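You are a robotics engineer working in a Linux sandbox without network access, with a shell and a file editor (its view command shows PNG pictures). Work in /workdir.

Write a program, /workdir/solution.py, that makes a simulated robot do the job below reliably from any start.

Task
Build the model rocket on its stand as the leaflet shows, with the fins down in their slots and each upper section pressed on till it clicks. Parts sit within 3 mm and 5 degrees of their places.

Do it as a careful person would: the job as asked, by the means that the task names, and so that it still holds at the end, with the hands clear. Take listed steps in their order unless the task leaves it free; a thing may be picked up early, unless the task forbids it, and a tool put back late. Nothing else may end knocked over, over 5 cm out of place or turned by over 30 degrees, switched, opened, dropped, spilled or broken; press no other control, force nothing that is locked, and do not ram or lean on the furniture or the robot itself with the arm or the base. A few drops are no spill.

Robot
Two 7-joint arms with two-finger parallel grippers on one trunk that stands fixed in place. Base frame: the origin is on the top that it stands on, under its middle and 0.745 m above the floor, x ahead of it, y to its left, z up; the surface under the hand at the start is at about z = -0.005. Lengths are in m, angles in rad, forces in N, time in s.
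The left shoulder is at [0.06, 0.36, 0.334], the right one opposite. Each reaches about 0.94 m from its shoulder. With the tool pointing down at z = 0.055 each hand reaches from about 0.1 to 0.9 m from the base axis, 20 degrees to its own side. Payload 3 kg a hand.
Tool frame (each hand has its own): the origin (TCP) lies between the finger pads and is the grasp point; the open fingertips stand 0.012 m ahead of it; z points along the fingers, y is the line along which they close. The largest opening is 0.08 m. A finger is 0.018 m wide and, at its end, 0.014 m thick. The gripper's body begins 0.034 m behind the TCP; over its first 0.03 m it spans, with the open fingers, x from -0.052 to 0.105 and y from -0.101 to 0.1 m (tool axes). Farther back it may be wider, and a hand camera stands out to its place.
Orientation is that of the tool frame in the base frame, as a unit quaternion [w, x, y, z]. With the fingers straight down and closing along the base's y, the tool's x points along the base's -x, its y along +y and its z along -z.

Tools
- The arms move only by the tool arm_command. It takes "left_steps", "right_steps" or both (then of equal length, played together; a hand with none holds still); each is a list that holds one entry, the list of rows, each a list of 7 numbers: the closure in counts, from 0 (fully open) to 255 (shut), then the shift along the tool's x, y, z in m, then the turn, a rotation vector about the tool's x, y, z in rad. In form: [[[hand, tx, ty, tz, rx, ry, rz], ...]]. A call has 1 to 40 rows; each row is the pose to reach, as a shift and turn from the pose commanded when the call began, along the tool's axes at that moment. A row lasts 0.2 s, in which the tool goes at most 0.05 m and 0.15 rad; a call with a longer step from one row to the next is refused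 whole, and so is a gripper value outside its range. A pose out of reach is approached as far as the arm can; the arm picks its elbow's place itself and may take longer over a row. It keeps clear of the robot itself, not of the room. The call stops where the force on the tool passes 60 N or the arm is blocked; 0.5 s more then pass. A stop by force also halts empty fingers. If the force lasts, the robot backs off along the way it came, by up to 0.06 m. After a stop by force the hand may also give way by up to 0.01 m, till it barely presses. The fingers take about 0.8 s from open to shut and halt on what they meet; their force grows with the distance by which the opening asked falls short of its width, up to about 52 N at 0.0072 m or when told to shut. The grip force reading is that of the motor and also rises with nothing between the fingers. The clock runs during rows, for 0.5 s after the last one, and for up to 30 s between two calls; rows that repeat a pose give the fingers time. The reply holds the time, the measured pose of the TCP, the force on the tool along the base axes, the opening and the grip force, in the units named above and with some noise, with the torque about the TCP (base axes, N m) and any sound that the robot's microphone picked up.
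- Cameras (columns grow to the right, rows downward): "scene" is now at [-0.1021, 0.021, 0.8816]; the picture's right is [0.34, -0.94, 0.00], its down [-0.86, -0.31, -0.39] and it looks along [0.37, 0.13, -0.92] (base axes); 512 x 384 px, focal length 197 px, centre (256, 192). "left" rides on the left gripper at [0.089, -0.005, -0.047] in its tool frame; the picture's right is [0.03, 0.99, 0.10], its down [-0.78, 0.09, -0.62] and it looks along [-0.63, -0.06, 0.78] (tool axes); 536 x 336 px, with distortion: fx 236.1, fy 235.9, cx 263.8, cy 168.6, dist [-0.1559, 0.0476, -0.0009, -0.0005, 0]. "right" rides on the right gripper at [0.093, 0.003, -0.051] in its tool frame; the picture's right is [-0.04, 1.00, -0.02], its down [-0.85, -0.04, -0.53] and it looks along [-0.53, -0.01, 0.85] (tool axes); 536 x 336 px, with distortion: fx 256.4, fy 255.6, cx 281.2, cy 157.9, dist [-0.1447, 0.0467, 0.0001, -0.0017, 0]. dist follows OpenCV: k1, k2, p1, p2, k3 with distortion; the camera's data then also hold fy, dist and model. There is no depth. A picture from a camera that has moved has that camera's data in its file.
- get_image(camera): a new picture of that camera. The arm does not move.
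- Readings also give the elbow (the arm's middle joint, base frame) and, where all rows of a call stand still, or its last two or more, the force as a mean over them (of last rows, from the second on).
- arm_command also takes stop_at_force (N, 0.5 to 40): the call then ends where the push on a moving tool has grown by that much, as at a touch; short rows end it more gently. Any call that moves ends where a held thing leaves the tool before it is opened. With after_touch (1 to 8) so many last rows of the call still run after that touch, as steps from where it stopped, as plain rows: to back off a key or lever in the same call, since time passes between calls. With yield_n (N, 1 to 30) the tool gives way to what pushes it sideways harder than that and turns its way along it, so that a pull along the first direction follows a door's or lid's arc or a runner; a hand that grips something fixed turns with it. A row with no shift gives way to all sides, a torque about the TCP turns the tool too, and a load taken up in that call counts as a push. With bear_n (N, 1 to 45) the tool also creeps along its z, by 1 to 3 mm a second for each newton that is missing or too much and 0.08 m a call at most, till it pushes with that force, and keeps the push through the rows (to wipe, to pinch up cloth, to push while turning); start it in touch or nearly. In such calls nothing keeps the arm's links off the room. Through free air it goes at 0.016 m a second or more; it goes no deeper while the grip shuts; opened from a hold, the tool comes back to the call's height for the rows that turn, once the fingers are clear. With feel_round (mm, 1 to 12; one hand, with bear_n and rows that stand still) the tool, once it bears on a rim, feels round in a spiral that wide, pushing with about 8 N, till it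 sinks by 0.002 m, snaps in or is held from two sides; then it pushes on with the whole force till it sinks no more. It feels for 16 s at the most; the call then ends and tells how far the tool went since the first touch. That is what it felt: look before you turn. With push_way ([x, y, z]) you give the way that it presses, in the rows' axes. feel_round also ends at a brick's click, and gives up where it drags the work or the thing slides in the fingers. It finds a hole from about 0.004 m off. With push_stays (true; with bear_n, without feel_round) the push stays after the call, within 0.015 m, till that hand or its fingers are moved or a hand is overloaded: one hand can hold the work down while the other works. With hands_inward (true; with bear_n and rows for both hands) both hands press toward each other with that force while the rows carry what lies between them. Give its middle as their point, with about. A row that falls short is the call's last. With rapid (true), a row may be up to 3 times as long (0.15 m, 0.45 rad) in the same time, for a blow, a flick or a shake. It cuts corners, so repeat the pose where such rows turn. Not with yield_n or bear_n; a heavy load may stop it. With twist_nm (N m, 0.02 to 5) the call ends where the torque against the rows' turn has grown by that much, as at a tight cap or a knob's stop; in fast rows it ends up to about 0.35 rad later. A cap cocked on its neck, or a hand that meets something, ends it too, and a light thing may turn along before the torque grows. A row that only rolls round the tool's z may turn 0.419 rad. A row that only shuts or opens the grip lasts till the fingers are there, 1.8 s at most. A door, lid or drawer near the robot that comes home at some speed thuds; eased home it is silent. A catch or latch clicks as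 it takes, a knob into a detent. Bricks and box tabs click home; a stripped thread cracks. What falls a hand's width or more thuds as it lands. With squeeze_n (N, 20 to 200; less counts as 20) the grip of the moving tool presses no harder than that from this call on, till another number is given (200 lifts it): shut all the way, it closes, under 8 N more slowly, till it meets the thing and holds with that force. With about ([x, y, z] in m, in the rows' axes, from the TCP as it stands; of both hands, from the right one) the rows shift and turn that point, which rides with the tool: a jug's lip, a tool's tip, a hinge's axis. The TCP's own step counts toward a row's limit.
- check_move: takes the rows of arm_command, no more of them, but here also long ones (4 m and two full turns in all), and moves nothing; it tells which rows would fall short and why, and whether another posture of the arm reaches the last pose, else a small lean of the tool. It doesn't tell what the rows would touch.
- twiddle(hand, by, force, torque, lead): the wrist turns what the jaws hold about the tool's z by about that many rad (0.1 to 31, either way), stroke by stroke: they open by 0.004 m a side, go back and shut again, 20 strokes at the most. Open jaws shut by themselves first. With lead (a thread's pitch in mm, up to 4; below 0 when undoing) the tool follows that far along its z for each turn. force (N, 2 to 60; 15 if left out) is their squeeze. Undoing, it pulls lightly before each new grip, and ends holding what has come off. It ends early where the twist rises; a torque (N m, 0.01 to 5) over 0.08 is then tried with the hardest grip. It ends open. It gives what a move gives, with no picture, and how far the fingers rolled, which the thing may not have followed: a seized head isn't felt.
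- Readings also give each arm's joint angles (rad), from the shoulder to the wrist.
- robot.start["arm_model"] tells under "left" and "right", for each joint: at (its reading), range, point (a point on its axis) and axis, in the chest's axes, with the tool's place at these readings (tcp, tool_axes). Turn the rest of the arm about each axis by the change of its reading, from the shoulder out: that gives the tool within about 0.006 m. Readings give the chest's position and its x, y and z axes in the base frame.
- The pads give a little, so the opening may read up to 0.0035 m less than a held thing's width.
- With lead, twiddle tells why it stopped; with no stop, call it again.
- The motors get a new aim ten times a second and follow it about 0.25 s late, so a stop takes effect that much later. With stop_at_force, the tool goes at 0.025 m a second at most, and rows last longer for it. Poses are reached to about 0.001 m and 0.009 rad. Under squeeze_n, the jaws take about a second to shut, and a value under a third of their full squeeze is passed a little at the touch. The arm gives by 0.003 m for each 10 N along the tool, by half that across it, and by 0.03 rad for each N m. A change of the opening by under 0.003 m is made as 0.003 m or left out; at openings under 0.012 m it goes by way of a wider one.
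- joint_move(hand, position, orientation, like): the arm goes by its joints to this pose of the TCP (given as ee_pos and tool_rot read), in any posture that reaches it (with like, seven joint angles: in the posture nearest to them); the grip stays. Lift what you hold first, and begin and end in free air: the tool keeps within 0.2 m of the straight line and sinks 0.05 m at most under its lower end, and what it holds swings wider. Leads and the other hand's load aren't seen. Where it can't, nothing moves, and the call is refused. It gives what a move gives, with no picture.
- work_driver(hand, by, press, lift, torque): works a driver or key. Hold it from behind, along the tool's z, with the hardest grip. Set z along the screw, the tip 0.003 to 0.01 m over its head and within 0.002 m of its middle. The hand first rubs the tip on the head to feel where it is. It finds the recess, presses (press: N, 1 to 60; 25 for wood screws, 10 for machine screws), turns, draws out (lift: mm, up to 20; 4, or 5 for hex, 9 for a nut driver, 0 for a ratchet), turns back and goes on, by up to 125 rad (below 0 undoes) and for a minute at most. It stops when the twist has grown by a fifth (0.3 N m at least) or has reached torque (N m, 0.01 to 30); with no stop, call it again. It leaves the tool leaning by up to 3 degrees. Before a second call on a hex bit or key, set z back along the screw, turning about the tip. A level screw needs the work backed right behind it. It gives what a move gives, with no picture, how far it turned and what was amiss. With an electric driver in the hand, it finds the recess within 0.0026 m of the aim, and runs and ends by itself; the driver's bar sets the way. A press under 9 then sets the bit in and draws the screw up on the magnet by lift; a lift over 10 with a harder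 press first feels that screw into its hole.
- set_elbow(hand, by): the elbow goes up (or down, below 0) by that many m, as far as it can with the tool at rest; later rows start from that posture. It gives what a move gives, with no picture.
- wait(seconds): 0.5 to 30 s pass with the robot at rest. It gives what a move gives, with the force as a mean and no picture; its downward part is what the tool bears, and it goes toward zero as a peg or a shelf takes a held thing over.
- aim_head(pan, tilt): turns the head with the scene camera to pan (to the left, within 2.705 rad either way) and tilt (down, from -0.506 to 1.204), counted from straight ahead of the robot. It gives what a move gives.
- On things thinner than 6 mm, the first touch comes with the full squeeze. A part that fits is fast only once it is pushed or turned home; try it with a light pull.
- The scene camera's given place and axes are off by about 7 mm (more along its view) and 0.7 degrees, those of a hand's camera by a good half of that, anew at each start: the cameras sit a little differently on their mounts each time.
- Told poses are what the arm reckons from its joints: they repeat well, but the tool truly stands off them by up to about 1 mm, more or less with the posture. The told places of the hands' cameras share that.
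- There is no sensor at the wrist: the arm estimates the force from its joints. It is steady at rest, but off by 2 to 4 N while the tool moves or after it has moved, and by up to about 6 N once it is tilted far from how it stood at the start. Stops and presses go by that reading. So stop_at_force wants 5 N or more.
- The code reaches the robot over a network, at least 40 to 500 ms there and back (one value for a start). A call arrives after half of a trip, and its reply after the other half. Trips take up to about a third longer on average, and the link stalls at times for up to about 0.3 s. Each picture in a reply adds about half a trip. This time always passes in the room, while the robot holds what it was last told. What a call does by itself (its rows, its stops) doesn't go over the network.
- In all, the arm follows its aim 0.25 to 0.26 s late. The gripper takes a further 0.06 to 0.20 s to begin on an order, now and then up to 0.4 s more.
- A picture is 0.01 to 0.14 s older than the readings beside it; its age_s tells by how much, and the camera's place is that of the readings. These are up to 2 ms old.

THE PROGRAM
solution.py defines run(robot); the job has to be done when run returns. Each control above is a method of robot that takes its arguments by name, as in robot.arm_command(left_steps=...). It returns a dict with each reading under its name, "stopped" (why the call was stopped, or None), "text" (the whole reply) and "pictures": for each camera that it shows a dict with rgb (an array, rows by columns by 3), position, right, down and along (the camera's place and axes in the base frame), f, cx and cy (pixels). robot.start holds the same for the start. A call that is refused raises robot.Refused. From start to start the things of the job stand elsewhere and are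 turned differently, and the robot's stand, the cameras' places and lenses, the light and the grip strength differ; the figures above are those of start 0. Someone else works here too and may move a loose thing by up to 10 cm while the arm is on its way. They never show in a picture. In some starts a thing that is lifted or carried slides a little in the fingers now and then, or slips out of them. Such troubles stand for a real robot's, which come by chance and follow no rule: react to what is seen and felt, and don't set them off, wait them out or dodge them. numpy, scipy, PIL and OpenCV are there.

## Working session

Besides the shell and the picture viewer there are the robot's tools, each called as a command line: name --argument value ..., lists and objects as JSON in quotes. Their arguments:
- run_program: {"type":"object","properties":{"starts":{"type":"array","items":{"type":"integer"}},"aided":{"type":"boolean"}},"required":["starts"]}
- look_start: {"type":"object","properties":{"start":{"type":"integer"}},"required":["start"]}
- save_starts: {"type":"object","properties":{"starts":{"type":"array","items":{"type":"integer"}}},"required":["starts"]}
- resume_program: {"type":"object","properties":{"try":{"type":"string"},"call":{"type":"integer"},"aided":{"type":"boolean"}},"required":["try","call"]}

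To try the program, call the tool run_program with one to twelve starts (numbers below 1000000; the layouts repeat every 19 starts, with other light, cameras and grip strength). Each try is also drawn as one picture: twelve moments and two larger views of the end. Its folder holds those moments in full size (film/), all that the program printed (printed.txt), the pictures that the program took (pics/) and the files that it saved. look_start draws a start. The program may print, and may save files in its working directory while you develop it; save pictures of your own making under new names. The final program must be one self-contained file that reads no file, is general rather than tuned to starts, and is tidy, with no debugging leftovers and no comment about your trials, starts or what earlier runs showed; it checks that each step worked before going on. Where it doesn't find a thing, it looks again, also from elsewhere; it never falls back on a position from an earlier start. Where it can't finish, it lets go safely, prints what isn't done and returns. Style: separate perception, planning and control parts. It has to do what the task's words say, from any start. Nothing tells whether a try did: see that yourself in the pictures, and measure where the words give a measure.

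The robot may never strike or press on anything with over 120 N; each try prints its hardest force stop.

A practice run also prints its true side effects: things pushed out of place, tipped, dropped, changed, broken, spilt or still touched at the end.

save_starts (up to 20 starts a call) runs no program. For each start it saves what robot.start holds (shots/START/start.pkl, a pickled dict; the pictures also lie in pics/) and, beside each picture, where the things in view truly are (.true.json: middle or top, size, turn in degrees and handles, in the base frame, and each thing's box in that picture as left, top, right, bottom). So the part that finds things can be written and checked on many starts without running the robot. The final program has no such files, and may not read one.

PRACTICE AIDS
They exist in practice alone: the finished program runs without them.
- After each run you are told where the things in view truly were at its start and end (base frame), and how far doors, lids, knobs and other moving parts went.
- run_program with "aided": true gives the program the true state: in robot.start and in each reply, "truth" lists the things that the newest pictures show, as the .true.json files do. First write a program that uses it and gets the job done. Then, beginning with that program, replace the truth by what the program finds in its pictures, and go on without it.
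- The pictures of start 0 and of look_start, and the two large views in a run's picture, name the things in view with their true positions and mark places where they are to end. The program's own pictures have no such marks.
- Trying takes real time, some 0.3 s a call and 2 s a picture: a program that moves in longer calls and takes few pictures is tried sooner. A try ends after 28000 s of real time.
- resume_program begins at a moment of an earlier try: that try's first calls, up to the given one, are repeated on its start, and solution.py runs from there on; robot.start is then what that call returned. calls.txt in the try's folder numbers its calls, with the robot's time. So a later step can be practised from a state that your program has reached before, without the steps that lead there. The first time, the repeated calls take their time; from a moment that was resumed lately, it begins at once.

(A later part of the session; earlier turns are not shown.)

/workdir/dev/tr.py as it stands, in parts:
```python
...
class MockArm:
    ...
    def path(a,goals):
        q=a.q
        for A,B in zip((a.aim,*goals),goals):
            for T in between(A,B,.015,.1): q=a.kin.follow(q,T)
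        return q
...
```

View /workdir/v/a.png

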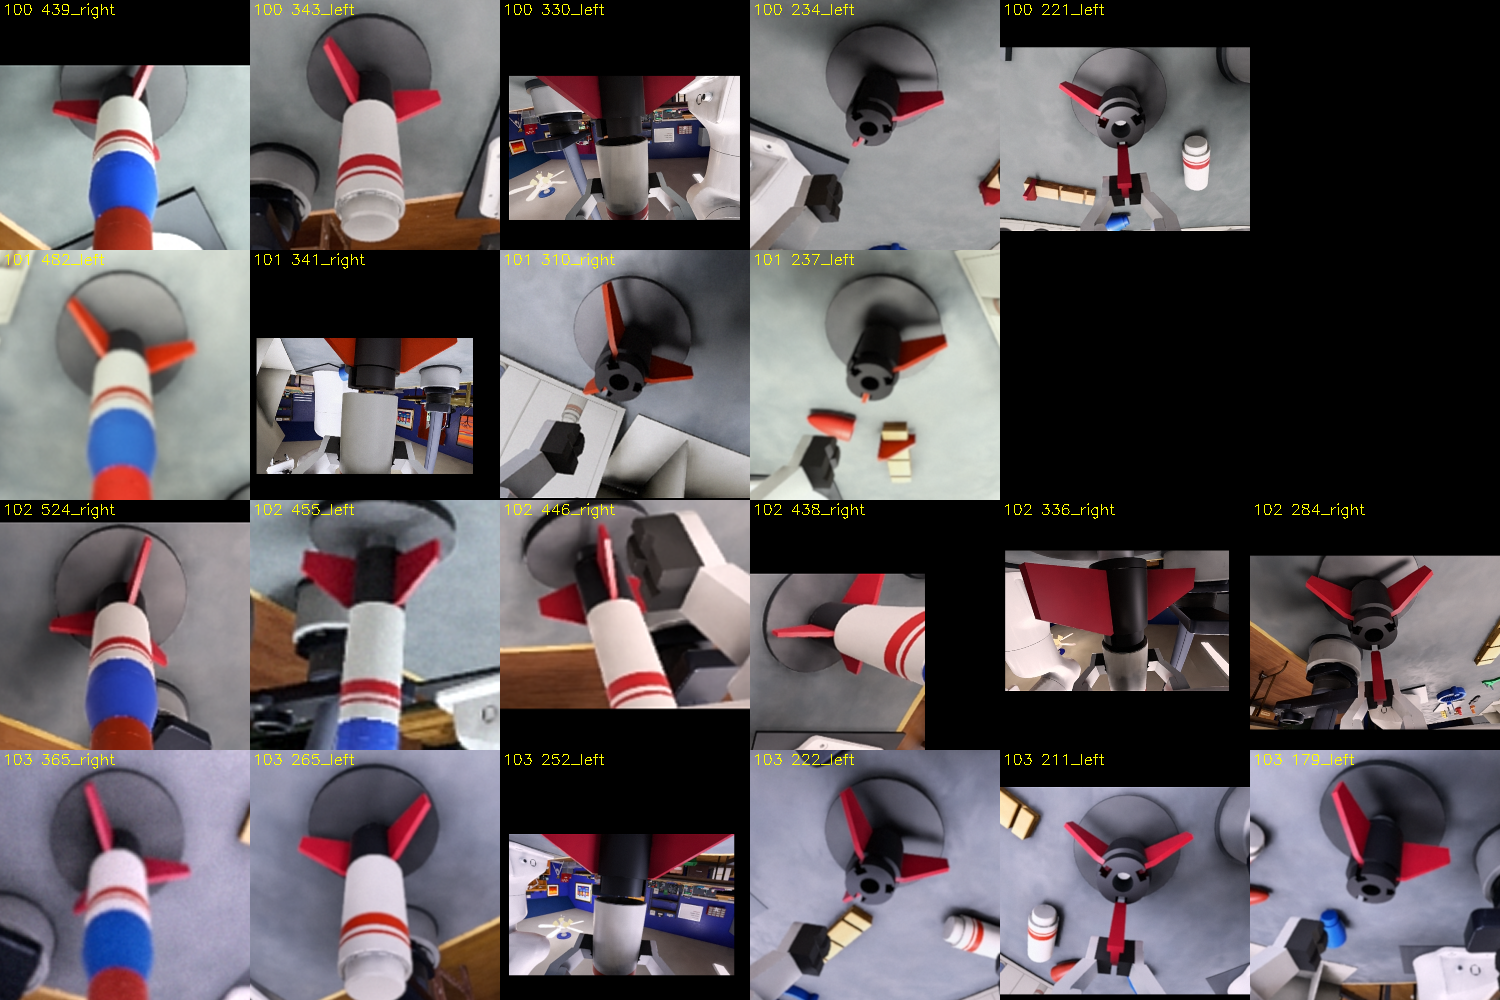

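run_program --starts '[104,105,106,107]'

```text
start 104: the program ran to its end; ended at 757 s after 485 calls; force stops 0; side effects: none; picture: runs/040_start104/film.png
truly, at the start (base frame, m): rocket stand middle [0.197, 0.113, 0.026], turned -106.0 degrees; fin can middle [0.085, -0.081, 0.02], turned -14.0 degrees; rocket fin middle [0.368, -0.2, 0.018], turned 43.0 degrees; body tube middle [0.392, 0.092, 0.012], turned 79.0 degrees; payload bay middle [0.237, 0.252, 0.01], turned 24.0 degrees; nose cone middle [0.284, -0.042, 0.005], turned -131.0 degrees; leaflet middle [0.468, 0.422, 0.117], turned 67.0 degrees; leaflet middle [0.608, 0.018, 0.117], turned -67.0 degrees; flight camera middle [0.742, 0.417, 0.003], turned 35.0 degrees; leaflet middle [0.659, -0.425, 0.117], turned -74.0 degrees; stub antenna middle [0.724, 0.557, 0.009], turned 152.0 degrees; fin holder middle [0.336, -0.165, 0.0], turned -49.0 degrees; planet carrier middle [0.461, -0.367, 0.006], turned -70.0 degrees; clear dome middle [0.78, 0.539, 0.008], turned 103.0 degrees; deck plate middle [0.777, 0.042, 0.012], turned 172.0 degrees; deck trestle middle [0.777, 0.042, -0.002], turned 82.0 degrees
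truly, at the end (base frame, m): rocket stand middle [0.197, 0.113, 0.026], turned -106.0 degrees; fin can middle [0.197, 0.113, 0.05], turned -50.0 degrees; rocket fin middle [0.203, 0.079, 0.047], turned -80.0 degrees; rocket fin middle [0.165, 0.125, 0.046], turned 160.0 degrees; rocket fin middle [0.224, 0.135, 0.046], turned 40.0 degrees; body tube middle [0.197, 0.113, 0.113], turned -49.0 degrees; payload bay middle [0.197, 0.113, 0.176], turned -29.0 degrees; nose cone middle [0.197, 0.113, 0.226], turned -20.0 degrees
Trying again: body tube has slipped out of the fingers.
The rocket is built.

start 105: the program ran to its end; ended at 814 s after 486 calls; force stops 0; side effects: none; picture: runs/040_start105/film.png
truly, at the start (base frame, m): rocket stand middle [0.148, -0.152, 0.03], turned 49.0 degrees; fin can middle [0.231, 0.098, 0.024], turned 73.0 degrees; rocket fin middle [0.288, -0.039, 0.023], turned 19.0 degrees; rocket fin middle [0.304, -0.091, 0.023], turned 20.0 degrees; rocket fin middle [0.322, -0.142, 0.023], turned 20.0 degrees; body tube middle [0.122, 0.097, 0.015], turned 67.0 degrees; payload bay middle [0.249, 0.255, 0.014], turned 144.0 degrees; nose cone middle [0.077, 0.232, 0.009], turned 96.0 degrees; leaflet middle [0.628, -0.452, 0.117], turned -92.0 degrees; leaflet middle [0.501, -0.039, 0.117], turned -85.0 degrees; deck plate middle [0.754, 0.024, 0.015], turned 154.0 degrees; gearbox bridge middle [0.48, -0.534, -0.002], turned -108.0 degrees; planet carrier middle [0.406, -0.353, 0.007], turned -46.0 degrees; deck trestle middle [0.754, 0.024, 0.001], turned 64.0 degrees; ring gear middle [0.317, -0.42, 0.01], turned -77.0 degrees; deck nut middle [0.808, -0.015, 0.002], turned 68.0 degrees
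truly, at the end (base frame, m): rocket stand middle [0.148, -0.152, 0.03], turned 49.0 degrees; fin can middle [0.149, -0.152, 0.055], turned 128.0 degrees; rocket fin middle [0.143, -0.116, 0.051], turned 98.0 degrees; rocket fin middle [0.12, -0.174, 0.051], turned -142.0 degrees; rocket fin middle [0.182, -0.165, 0.051], turned -22.0 degrees; body tube middle [0.149, -0.152, 0.12], turned 60.0 degrees; payload bay middle [0.149, -0.152, 0.186], turned 60.0 degrees; nose cone middle [0.149, -0.152, 0.238], turned 43.0 degrees
Trying again: nose cone lies a little otherwise.
Looking again: stand is not where it was.
The rocket is built.

start 106: the program ran to its end; ended at 671 s after 459 calls; force stops 0; side effects: none; picture: runs/040_start106/film.png
truly, at the start (base frame, m): rocket stand middle [0.086, -0.198, 0.028], turned -20.0 degrees; fin can middle [0.131, 0.115, 0.021], turned -172.0 degrees; rocket fin middle [0.33, -0.231, 0.02], turned 8.0 degrees; body tube middle [0.378, 0.047, 0.013], turned -89.0 degrees; payload bay middle [0.268, 0.154, 0.011], turned -68.0 degrees; nose cone middle [0.22, 0.068, 0.007], turned 175.0 degrees; leaflet middle [0.559, -0.643, 0.119], turned -88.0 degrees; planet carrier middle [0.404, -0.572, 0.006], turned -87.0 degrees; leaflet middle [0.554, -0.208, 0.119], turned -88.0 degrees; ring gear middle [0.288, -0.514, 0.007], turned -139.0 degrees; gearbox bridge middle [0.378, -0.781, -0.004], turned -79.0 degrees; gearbox base middle [0.216, -0.701, 0.019], turned -34.0 degrees; fin holder middle [0.325, -0.183, 0.002], turned -82.0 degrees; leaflet middle [0.56, 0.24, 0.119], turned 103.0 degrees
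truly, at the end (base frame, m): rocket stand middle [0.089, -0.192, 0.028], turned -20.0 degrees; fin can middle [0.09, -0.192, 0.053], turned 50.0 degrees; rocket fin middle [0.063, -0.169, 0.049], turned 140.0 degrees; rocket fin middle [0.124, -0.181, 0.049], turned 20.0 degrees; body tube middle [0.09, -0.192, 0.117], turned 40.0 degrees; payload bay middle [0.09, -0.192, 0.183], turned 74.0 degrees; nose cone middle [0.09, -0.192, 0.234], turned 72.0 degrees
The rocket is built.

start 107: the program ran to its end; ended at 602 s after 480 calls; force stops 0; side effects: none; picture: runs/040_start107/film.png
truly, at the start (base frame, m): rocket stand middle [0.284, -0.004, 0.03], turned 72.0 degrees; fin can middle [0.149, 0.073, 0.024], turned -164.0 degrees; rocket fin middle [0.116, -0.148, 0.021], turned -30.0 degrees; body tube middle [0.389, 0.302, 0.015], turned -107.0 degrees; payload bay middle [0.236, 0.279, 0.013], turned -128.0 degrees; nose cone middle [0.362, 0.171, 0.008], turned -58.0 degrees; leaflet middle [0.53, -0.149, 0.119], turned -112.0 degrees; leaflet middle [0.643, 0.284, 0.119], turned 121.0 degrees; deck plate middle [0.819, -0.19, 0.012], turned 154.0 degrees; deck trestle middle [0.819, -0.19, -0.001], turned 64.0 degrees; fin holder middle [0.141, -0.1, 0.002], turned -121.0 degrees
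truly, at the end (base frame, m): rocket stand middle [0.284, -0.003, 0.03], turned 72.0 degrees; fin can middle [0.284, -0.003, 0.057], turned 173.0 degrees; rocket fin middle [0.254, 0.019, 0.053], turned 143.0 degrees; rocket fin middle [0.28, -0.04, 0.053], turned -97.0 degrees; body tube middle [0.284, -0.003, 0.124], turned 9.0 degrees; payload bay middle [0.284, -0.003, 0.193], turned 65.0 degrees; nose cone middle [0.284, -0.003, 0.247], turned 10.0 degrees
The rocket is built.
```

```bash
cd /workdir && python3 dev/vf.py 040_start104:0.197,0.113 040_start105:0.148,-0.152 040_start106:0.089,-0.192 040_start107:0.284,-0.003
```

```text
(no output)
```

View /workdir/v/a.png

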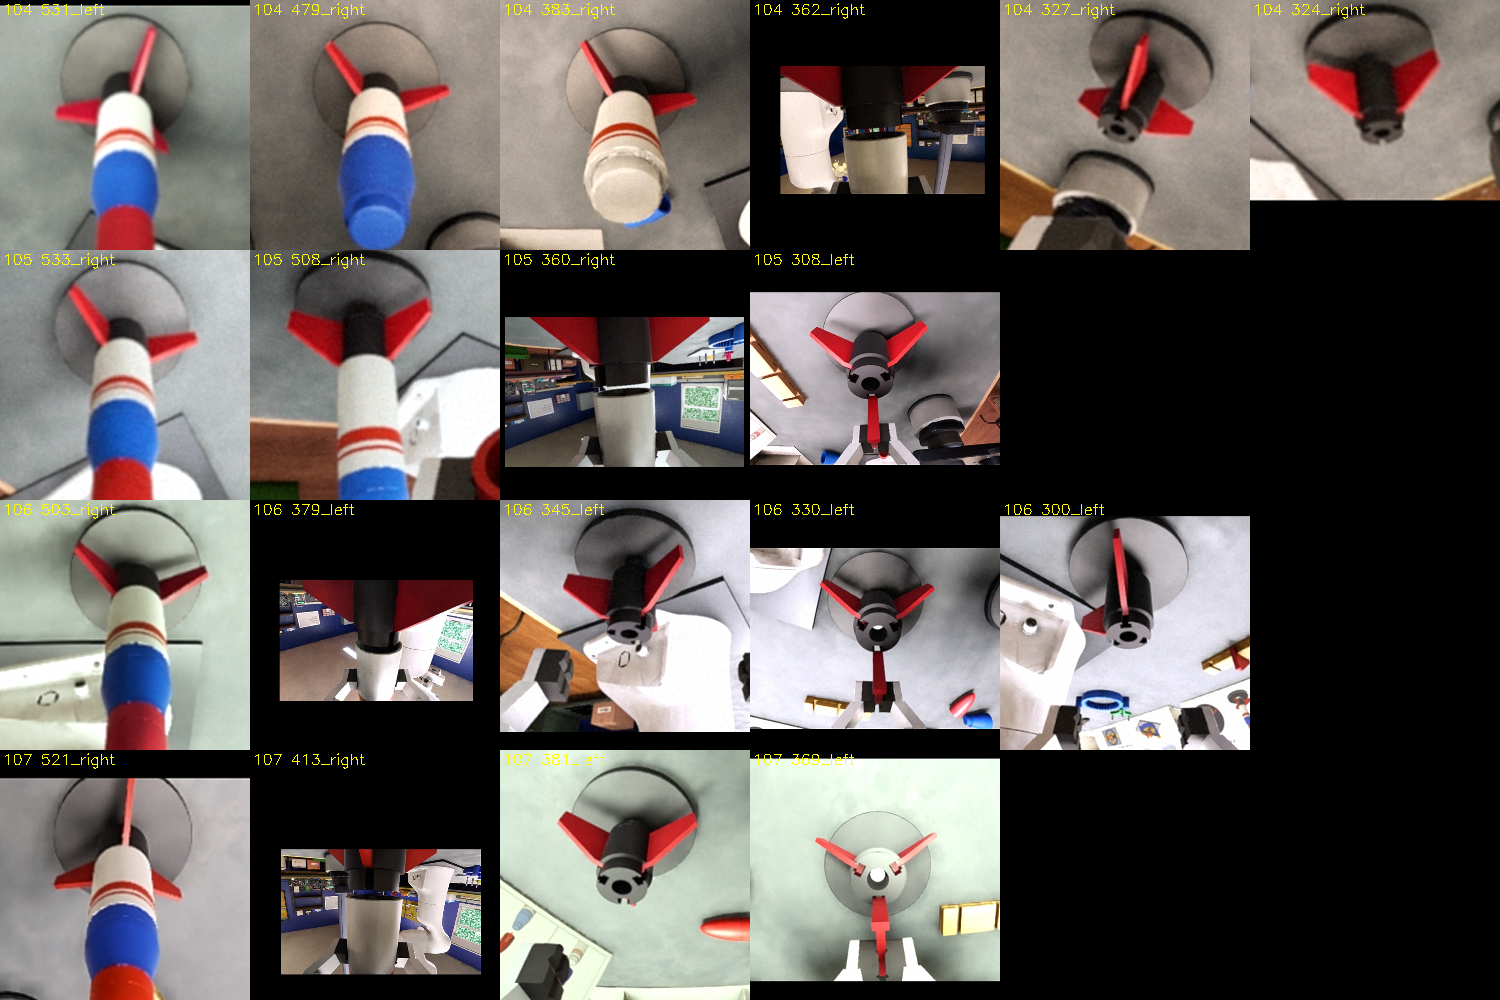

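run_program --starts '[108,109,110,111]'

```text
start 108: the program ran to its end; ended at 648 s after 535 calls; force stops 0; side effects: none; picture: runs/041_start108/film.png
truly, at the start (base frame, m): rocket stand middle [0.17, -0.243, 0.034], turned -1.0 degrees; fin can middle [0.236, 0.122, 0.027], turned 112.0 degrees; body tube middle [0.058, 0.166, 0.019], turned -139.0 degrees; payload bay middle [0.376, -0.025, 0.017], turned 148.0 degrees; nose cone middle [0.162, -0.028, 0.012], turned 55.0 degrees; leaflet middle [0.565, -0.094, 0.129], turned -85.0 degrees; planet carrier middle [0.417, -0.477, 0.01], turned -130.0 degrees; gearbox bridge middle [0.458, -0.588, 0.001], turned -99.0 degrees; leaflet middle [0.616, -0.532, 0.129], turned -85.0 degrees; ring gear middle [0.296, -0.493, 0.011], turned -44.0 degrees; gearbox base middle [0.3, -0.689, 0.026], turned -103.0 degrees; fin holder middle [0.281, -0.118, 0.006], turned -99.0 degrees; leaflet middle [0.536, 0.344, 0.129], turned 95.0 degrees
truly, at the end (base frame, m): rocket stand middle [0.175, -0.233, 0.034], turned -1.0 degrees; fin can middle [0.175, -0.232, 0.06], turned 5.0 degrees; rocket fin middle [0.144, -0.254, 0.056], turned -145.0 degrees; rocket fin middle [0.209, -0.248, 0.056], turned -25.0 degrees; rocket fin middle [0.171, -0.195, 0.056], turned 95.0 degrees; body tube middle [0.175, -0.232, 0.128], turned 70.0 degrees; payload bay middle [0.175, -0.232, 0.196], turned 21.0 degrees; nose cone middle [0.175, -0.232, 0.25], turned 52.0 degrees
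Looking again: stand is not where it was.
The rocket is built.

start 109: the program ran to its end; ended at 697 s after 431 calls; force stops 0; side effects: none; picture: runs/041_start109/film.png
truly, at the start (base frame, m): rocket stand middle [0.201, 0.035, 0.035], turned -155.0 degrees; fin can middle [0.176, 0.18, 0.028], turned -123.0 degrees; body tube middle [0.28, 0.234, 0.019], turned 111.0 degrees; payload bay middle [0.34, 0.044, 0.017], turned 177.0 degrees; nose cone middle [0.279, 0.322, 0.012], turned -155.0 degrees; leaflet middle [0.545, 0.0, 0.119], turned -73.0 degrees; leaflet middle [0.502, 0.442, 0.119], turned 136.0 degrees; leaflet middle [0.689, -0.419, 0.119], turned -89.0 degrees; planet carrier middle [0.535, -0.401, 0.01], turned -38.0 degrees; quadcopter frame middle [0.864, 0.261, 0.014], turned 62.0 degrees; ring gear middle [0.35, -0.443, 0.011], turned -32.0 degrees; deck plate middle [0.86, 0.079, 0.016], turned -128.0 degrees; deck trestle middle [0.86, 0.079, 0.002], turned 142.0 degrees; stub antenna middle [0.694, 0.523, 0.015], turned 117.0 degrees; gearbox bridge middle [0.528, -0.54, 0.001], turned -61.0 degrees; flight board middle [0.878, 0.429, 0.002], turned 108.0 degrees
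truly, at the end (base frame, m): rocket stand middle [0.201, 0.035, 0.035], turned -155.0 degrees; fin can middle [0.201, 0.035, 0.061], turned -100.0 degrees; rocket fin middle [0.188, 0.072, 0.057], turned 110.0 degrees; rocket fin middle [0.24, 0.029, 0.057], turned -10.0 degrees; body tube middle [0.201, 0.035, 0.131], turned 39.0 degrees; payload bay middle [0.201, 0.035, 0.202], turned -31.0 degrees; nose cone middle [0.201, 0.035, 0.258], turned -20.0 degrees
The rocket is built.

start 110: the program ran to its end; ended at 642 s after 409 calls; force stops 0; side effects: none; picture: runs/041_start110/film.png
truly, at the start (base frame, m): rocket stand middle [0.12, -0.12, 0.031], turned -1.0 degrees; fin can middle [0.344, 0.121, 0.025], turned 18.0 degrees; rocket fin middle [0.296, -0.127, 0.023], turned 14.0 degrees; rocket fin middle [0.308, -0.177, 0.023], turned 14.0 degrees; rocket fin middle [0.325, -0.225, 0.023], turned 13.0 degrees; body tube middle [0.261, 0.229, 0.015], turned 126.0 degrees; payload bay middle [0.276, -0.006, 0.014], turned 53.0 degrees; nose cone middle [0.156, 0.062, 0.009], turned -111.0 degrees; leaflet middle [0.567, -0.083, 0.131], turned -88.0 degrees; leaflet middle [0.582, -0.523, 0.131], turned -88.0 degrees; planet carrier middle [0.418, -0.381, 0.006], turned -104.0 degrees; ring gear middle [0.291, -0.459, 0.007], turned -49.0 degrees; gearbox bridge middle [0.431, -0.66, -0.003], turned -102.0 degrees; fin holder middle [0.309, -0.177, 0.002], turned -76.0 degrees; gearbox base middle [0.218, -0.652, 0.022], turned -138.0 degrees
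truly, at the end (base frame, m): rocket stand middle [0.12, -0.12, 0.031], turned -1.0 degrees; fin can middle [0.12, -0.12, 0.059], turned 10.0 degrees; rocket fin middle [0.157, -0.133, 0.055], turned -20.0 degrees; rocket fin middle [0.113, -0.081, 0.055], turned 100.0 degrees; rocket fin middle [0.09, -0.145, 0.055], turned -140.0 degrees; body tube middle [0.12, -0.12, 0.129], turned 46.0 degrees; payload bay middle [0.12, -0.12, 0.201], turned 58.0 degrees; nose cone middle [0.12, -0.12, 0.257], turned 40.0 degrees
Looking again: stand is not where it was.
The rocket is built.

start 111: the program ran to its end; ended at 505 s after 371 calls; force stops 0; side effects: none; picture: runs/041_start111/film.png
truly, at the start (base frame, m): rocket stand middle [0.223, -0.053, 0.026], turned -119.0 degrees; fin can middle [0.094, -0.205, 0.02], turned -2.0 degrees; rocket fin middle [0.36, -0.158, 0.019], turned 22.0 degrees; rocket fin middle [0.377, -0.207, 0.019], turned 22.0 degrees; rocket fin middle [0.396, -0.254, 0.019], turned 22.0 degrees; body tube middle [0.437, -0.056, 0.011], turned -42.0 degrees; payload bay middle [0.189, 0.129, 0.009], turned -71.0 degrees; nose cone middle [0.111, 0.087, 0.005], turned 46.0 degrees; leaflet middle [0.633, -0.038, 0.113], turned -79.0 degrees; leaflet middle [0.697, -0.506, 0.113], turned -88.0 degrees; planet carrier middle [0.537, -0.493, 0.003], turned -28.0 degrees; ring gear middle [0.356, -0.49, 0.005], turned -42.0 degrees; quadcopter frame middle [0.835, 0.189, 0.006], turned 162.0 degrees; gearbox bridge middle [0.545, -0.65, -0.006], turned -87.0 degrees; deck plate middle [0.862, -0.041, 0.008], turned -125.0 degrees; leaflet middle [0.478, 0.362, 0.113], turned 96.0 degrees
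truly, at the end (base frame, m): rocket stand middle [0.223, -0.053, 0.026], turned -119.0 degrees; fin can middle [0.223, -0.053, 0.052], turned -79.0 degrees; rocket fin middle [0.212, -0.088, 0.048], turned -109.0 degrees; rocket fin middle [0.2, -0.025, 0.048], turned 131.0 degrees; rocket fin middle [0.26, -0.046, 0.048], turned 11.0 degrees; body tube middle [0.223, -0.053, 0.118], turned 0.0 degrees; payload bay middle [0.223, -0.053, 0.186], turned -10.0 degrees; nose cone middle [0.223, -0.053, 0.238], turned 20.0 degrees
The rocket is built.
```

```bash
cd /workdir && python3 dev/vf.py 041_start108:0.175,-0.233 041_start109:0.201,0.035 041_start110:0.12,-0.12 041_start111:0.223,-0.053
```

```text
(no output)
```

View /workdir/v/a.png

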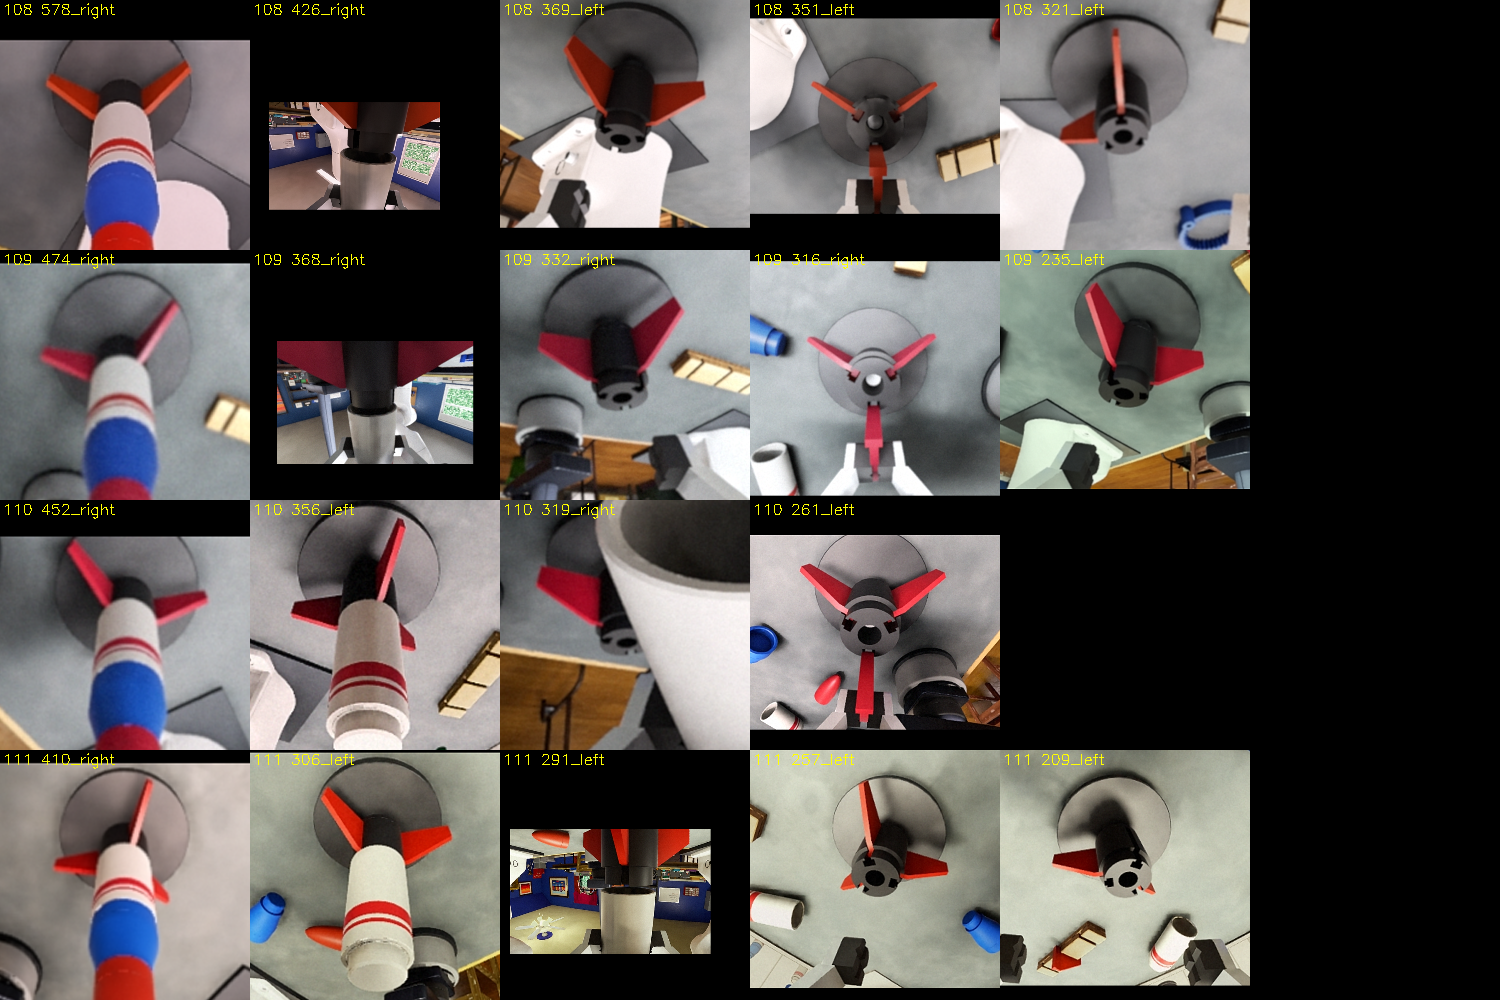

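run_program --starts '[112,113,114,115]'

```text
start 112: the program ran to its end; ended at 550 s after 368 calls; force stops 0; side effects: none; picture: runs/042_start112/film.png
truly, at the start (base frame, m): rocket stand middle [0.248, -0.031, 0.033], turned 41.0 degrees; fin can middle [0.17, -0.243, 0.026], turned 97.0 degrees; rocket fin middle [0.267, -0.196, 0.026], turned -9.0 degrees; body tube middle [0.4, 0.125, 0.018], turned -82.0 degrees; payload bay middle [0.334, -0.278, 0.016], turned 62.0 degrees; nose cone middle [0.229, 0.243, 0.012], turned -103.0 degrees; leaflet middle [0.5, -0.237, 0.123], turned -106.0 degrees; leaflet middle [0.422, -0.66, 0.123], turned -103.0 degrees; leaflet middle [0.604, 0.191, 0.123], turned 72.0 degrees; deck plate middle [0.738, -0.287, 0.018], turned 171.0 degrees; planet carrier middle [0.264, -0.553, 0.012], turned -109.0 degrees; quadcopter frame middle [0.913, -0.063, 0.015], turned 90.0 degrees; flight camera middle [0.875, 0.062, 0.009], turned 18.0 degrees; fin holder middle [0.256, -0.245, 0.007], turned -101.0 degrees
truly, at the end (base frame, m): rocket stand middle [0.248, -0.031, 0.033], turned 41.0 degrees; fin can middle [0.247, -0.031, 0.057], turned 9.0 degrees; rocket fin middle [0.281, -0.044, 0.054], turned -21.0 degrees; rocket fin middle [0.22, -0.053, 0.054], turned -141.0 degrees; rocket fin middle [0.241, 0.004, 0.054], turned 99.0 degrees; body tube middle [0.247, -0.031, 0.121], turned 40.0 degrees; payload bay middle [0.247, -0.031, 0.186], turned -40.0 degrees; nose cone middle [0.247, -0.031, 0.237], turned 50.0 degrees
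The rocket is built.

start 113: the program ran to its end; ended at 621 s after 448 calls; force stops 0; side effects: none; picture: runs/042_start113/film.png
truly, at the start (base frame, m): rocket stand middle [0.378, -0.075, 0.03], turned 180.0 degrees; fin can middle [0.256, 0.174, 0.023], turned 34.0 degrees; rocket fin middle [0.237, -0.176, 0.021], turned -4.0 degrees; rocket fin middle [0.238, -0.225, 0.021], turned -5.0 degrees; rocket fin middle [0.23, -0.273, 0.021], turned -4.0 degrees; body tube middle [0.385, 0.175, 0.014], turned 87.0 degrees; payload bay middle [0.395, 0.066, 0.012], turned 3.0 degrees; nose cone middle [0.223, 0.078, 0.007], turned 156.0 degrees; leaflet middle [0.648, 0.229, 0.125], turned 80.0 degrees; leaflet middle [0.496, -0.637, 0.125], turned -100.0 degrees; planet carrier middle [0.346, -0.546, 0.005], turned -153.0 degrees; ring gear middle [0.24, -0.491, 0.007], turned -99.0 degrees; leaflet middle [0.571, -0.204, 0.125], turned -100.0 degrees; fin holder middle [0.235, -0.225, 0.001], turned -94.0 degrees; gearbox bridge middle [0.305, -0.738, -0.004], turned -128.0 degrees
truly, at the end (base frame, m): rocket stand middle [0.378, -0.075, 0.03], turned 180.0 degrees; fin can middle [0.378, -0.075, 0.056], turned 40.0 degrees; rocket fin middle [0.416, -0.068, 0.052], turned 10.0 degrees; rocket fin middle [0.365, -0.111, 0.052], turned -110.0 degrees; rocket fin middle [0.353, -0.045, 0.052], turned 130.0 degrees; body tube middle [0.378, -0.075, 0.125], turned 80.0 degrees; payload bay middle [0.378, -0.075, 0.196], turned 80.0 degrees; nose cone middle [0.378, -0.075, 0.251], turned -60.0 degrees
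The rocket is built.

start 114: the program ran to its end; ended at 473 s after 323 calls; force stops 0; side effects: none; picture: runs/042_start114/film.png
truly, at the start (base frame, m): rocket stand middle [0.243, 0.085, 0.029], turned -99.0 degrees; fin can middle [0.314, 0.251, 0.023], turned 119.0 degrees; body tube middle [0.107, 0.194, 0.015], turned -9.0 degrees; payload bay middle [0.369, 0.06, 0.013], turned -77.0 degrees; nose cone middle [0.369, 0.147, 0.008], turned 31.0 degrees; leaflet middle [0.559, -0.007, 0.117], turned -94.0 degrees; leaflet middle [0.568, 0.413, 0.117], turned 85.0 degrees; fin holder middle [0.356, -0.063, 0.003], turned -105.0 degrees; leaflet middle [0.479, -0.475, 0.117], turned -95.0 degrees; planet carrier middle [0.334, -0.424, 0.007], turned -124.0 degrees; flight camera middle [0.779, 0.348, 0.006], turned 16.0 degrees; ring gear middle [0.195, -0.361, 0.009], turned -95.0 degrees; stub antenna middle [0.796, 0.416, 0.012], turned 65.0 degrees
truly, at the end (base frame, m): rocket stand middle [0.243, 0.085, 0.029], turned -99.0 degrees; fin can middle [0.244, 0.085, 0.053], turned 119.0 degrees; rocket fin middle [0.274, 0.067, 0.05], turned -31.0 degrees; rocket fin middle [0.244, 0.12, 0.05], turned 89.0 degrees; rocket fin middle [0.213, 0.068, 0.05], turned -151.0 degrees; body tube middle [0.244, 0.085, 0.117], turned -30.0 degrees; payload bay middle [0.244, 0.085, 0.181], turned -19.0 degrees; nose cone middle [0.244, 0.085, 0.231], turned -29.0 degrees
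The rocket is built.

start 115: the program ran to its end; ended at 580 s after 413 calls; force stops 0; side effects: none; picture: runs/042_start115/film.png
truly, at the start (base frame, m): rocket stand middle [0.254, 0.54, 0.028], turned 13.0 degrees; fin can middle [0.288, 0.749, 0.022], turned -65.0 degrees; rocket fin middle [0.469, 0.379, 0.02], turned -48.0 degrees; rocket fin middle [0.433, 0.347, 0.02], turned -48.0 degrees; rocket fin middle [0.398, 0.316, 0.02], turned -48.0 degrees; body tube middle [0.53, 0.639, 0.013], turned -146.0 degrees; payload bay middle [0.422, 0.539, 0.011], turned -9.0 degrees; nose cone middle [0.497, 0.499, 0.006], turned -99.0 degrees; leaflet middle [0.548, -0.061, 0.117], turned -99.0 degrees; planet carrier middle [0.405, 0.006, 0.004], turned -82.0 degrees; ring gear middle [0.214, 0.088, 0.005], turned -147.0 degrees; gearbox bridge middle [0.364, -0.176, -0.005], turned -85.0 degrees; fin holder middle [0.434, 0.346, 0.0], turned -138.0 degrees; leaflet middle [0.646, 0.379, 0.117], turned -101.0 degrees; gearbox base middle [0.181, -0.076, 0.02], turned -158.0 degrees
truly, at the end (base frame, m): rocket stand middle [0.254, 0.54, 0.028], turned 13.0 degrees; fin can middle [0.254, 0.54, 0.055], turned 90.0 degrees; rocket fin middle [0.273, 0.573, 0.051], turned 60.0 degrees; rocket fin middle [0.273, 0.507, 0.051], turned -60.0 degrees; rocket fin middle [0.215, 0.54, 0.051], turned -180.0 degrees; body tube middle [0.254, 0.54, 0.125], turned 100.0 degrees; payload bay middle [0.254, 0.54, 0.195], turned 70.0 degrees; nose cone middle [0.254, 0.54, 0.25], turned 101.0 degrees
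Trying again: nose cone has slipped out of the fingers.
The rocket is built.
```

run_program --starts '[116,117,118]'

```text
start 116: the program ran to its end; ended at 644 s after 418 calls; force stops 0; side effects: none; picture: runs/043_start116/film.png
truly, at the start (base frame, m): rocket stand middle [0.212, 0.236, 0.033], turned -12.0 degrees; fin can middle [0.292, -0.188, 0.026], turned -7.0 degrees; rocket fin middle [0.276, -0.252, 0.025], turned 37.0 degrees; rocket fin middle [0.307, -0.292, 0.025], turned 37.0 degrees; rocket fin middle [0.33, -0.338, 0.025], turned 39.0 degrees; body tube middle [0.421, 0.059, 0.018], turned -69.0 degrees; payload bay middle [0.304, -0.031, 0.016], turned -23.0 degrees; nose cone middle [0.226, -0.105, 0.012], turned -57.0 degrees; leaflet middle [0.604, 0.263, 0.122], turned 49.0 degrees; leaflet middle [0.623, -0.174, 0.122], turned -93.0 degrees; stub antenna middle [0.83, 0.289, 0.014], turned 93.0 degrees; fin holder middle [0.308, -0.291, 0.007], turned -53.0 degrees; flight camera middle [0.877, 0.191, 0.008], turned 101.0 degrees; planet carrier middle [0.419, -0.477, 0.011], turned -140.0 degrees; flight board middle [0.913, 0.236, 0.003], turned 43.0 degrees; clear dome middle [0.944, 0.295, 0.014], turned 89.0 degrees
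truly, at the end (base frame, m): rocket stand middle [0.212, 0.236, 0.033], turned -12.0 degrees; fin can middle [0.212, 0.236, 0.057], turned -70.0 degrees; rocket fin middle [0.206, 0.201, 0.053], turned -100.0 degrees; rocket fin middle [0.185, 0.258, 0.053], turned 140.0 degrees; rocket fin middle [0.245, 0.248, 0.053], turned 20.0 degrees; body tube middle [0.212, 0.236, 0.12], turned -29.0 degrees; payload bay middle [0.212, 0.236, 0.185], turned -57.0 degrees; nose cone middle [0.212, 0.236, 0.235], turned -48.0 degrees
The rocket is built.

start 117: the program ran to its end; ended at 760 s after 550 calls; force stops 0; side effects: none; picture: runs/043_start117/film.png
truly, at the start (base frame, m): rocket stand middle [0.167, 0.108, 0.029], turned -85.0 degrees; fin can middle [0.374, 0.117, 0.022], turned -165.0 degrees; body tube middle [0.352, -0.003, 0.013], turned -31.0 degrees; payload bay middle [0.18, -0.132, 0.011], turned 107.0 degrees; nose cone middle [0.337, 0.263, 0.006], turned -94.0 degrees; leaflet middle [0.643, 0.256, 0.115], turned 68.0 degrees; leaflet middle [0.556, -0.172, 0.115], turned -117.0 degrees; leaflet middle [0.428, -0.593, 0.115], turned -114.0 degrees; fin holder middle [0.285, -0.158, 0.0], turned -105.0 degrees; flight camera middle [0.874, 0.161, 0.002], turned 84.0 degrees; stub antenna middle [0.868, 0.226, 0.008], turned 37.0 degrees; planet carrier middle [0.268, -0.466, 0.005], turned -120.0 degrees
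truly, at the end (base frame, m): rocket stand middle [0.167, 0.108, 0.029], turned -85.0 degrees; fin can middle [0.167, 0.107, 0.055], turned -160.0 degrees; rocket fin middle [0.18, 0.071, 0.051], turned -70.0 degrees; rocket fin middle [0.192, 0.137, 0.051], turned 50.0 degrees; rocket fin middle [0.129, 0.114, 0.051], turned 170.0 degrees; body tube middle [0.167, 0.107, 0.125], turned -30.0 degrees; payload bay middle [0.167, 0.107, 0.196], turned -29.0 degrees; nose cone middle [0.167, 0.107, 0.251], turned -140.0 degrees
Trying again: fin can is not where it was.
Trying again: nose cone has slipped out of the fingers.
The rocket is built.

start 118: the program ran to its end; ended at 570 s after 379 calls; force stops 0; side effects: none; picture: runs/043_start118/film.png
truly, at the start (base frame, m): rocket stand middle [0.177, -0.059, 0.03], turned -62.0 degrees; fin can middle [0.312, 0.226, 0.023], turned -29.0 degrees; rocket fin middle [0.347, -0.092, 0.022], turned 16.0 degrees; rocket fin middle [0.365, -0.136, 0.022], turned 17.0 degrees; rocket fin middle [0.379, -0.183, 0.022], turned 15.0 degrees; body tube middle [0.407, 0.017, 0.015], turned 87.0 degrees; payload bay middle [0.333, 0.119, 0.013], turned 31.0 degrees; nose cone middle [0.167, 0.144, 0.008], turned 177.0 degrees; planet carrier middle [0.479, -0.345, 0.006], turned -129.0 degrees; ring gear middle [0.355, -0.42, 0.008], turned -82.0 degrees; leaflet middle [0.609, -0.032, 0.13], turned -82.0 degrees; leaflet middle [0.668, -0.468, 0.13], turned -82.0 degrees; leaflet middle [0.544, 0.406, 0.13], turned 99.0 degrees; fin holder middle [0.362, -0.138, 0.002], turned -74.0 degrees; gearbox base middle [0.361, -0.628, 0.024], turned -80.0 degrees; gearbox bridge middle [0.491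, -0.652, -0.003], turned -69.0 degrees
truly, at the end (base frame, m): rocket stand middle [0.177, -0.059, 0.03], turned -62.0 degrees; fin can middle [0.177, -0.059, 0.056], turned 49.0 degrees; rocket fin middle [0.17, -0.096, 0.052], turned -101.0 degrees; rocket fin middle [0.213, -0.047, 0.052], turned 19.0 degrees; rocket fin middle [0.149, -0.034, 0.052], turned 139.0 degrees; body tube middle [0.177, -0.059, 0.123], turned 30.0 degrees; payload bay middle [0.177, -0.059, 0.191], turned 19.0 degrees; nose cone middle [0.177, -0.059, 0.245], turned 0.0 degrees
The rocket is built.
```

```bash
cd /workdir && cmp solution.py runs/043_start118/solution.py && cmp solution.py runs/039_start100/solution.py && echo same; python3 - <<'EOF'
import cv2,glob,os,numpy as np
T=[]
for r in sorted(glob.glob('/workdir/runs/04[0-3]_start*')+glob.glob('/workdir/runs/039_start*')):
    im=cv2.imread(sorted(glob.glob(r+'/film/*.png'))[-1]); im=cv2.resize(im,(384,288),interpolation=cv2.INTER_AREA); cv2.putText(im,r[-3:],(2,16),0,.6,(0,255,255),2); T.append(im)
while len(T)%5: T.append(T[0]*0)
cv2.imwrite('/workdir/v/ends.png',np.vstack([np.hstack(T[i:i+5]) for i in range(0,len(T),5)]))
rows=[]
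for r,hi in (('039_start102',999),('040_start104',365),('042_start115',999),('043_start117',999)):
    fs=sorted([f for f in glob.glob(f'/workdir/runs/{r}/pics/*.png') if 'scene' not in f],key=lambda f:int(os.path.basename(f).split('_')[0]))
    T=[];last=-9
    for f in fs:
        i=int(os.path.basename(f).split('_')[0])
        if i>hi: break
        if i-last==2: T.pop()
        last=i; im=cv2.resize(cv2.imread(f),(214,134),interpolation=cv2.INTER_AREA); cv2.putText(im,r[-3:]+' '+os.path.basename(f)[:-4],(2,12),0,.4,(0,255,255),1); T.append(im)
    T=T[-18:]; rows+=[np.hstack(T[:9]),np.hstack(T[9:])]
cv2.imwrite('/workdir/v/slips.png',np.vstack(rows))
EOF
```

```text
same
```

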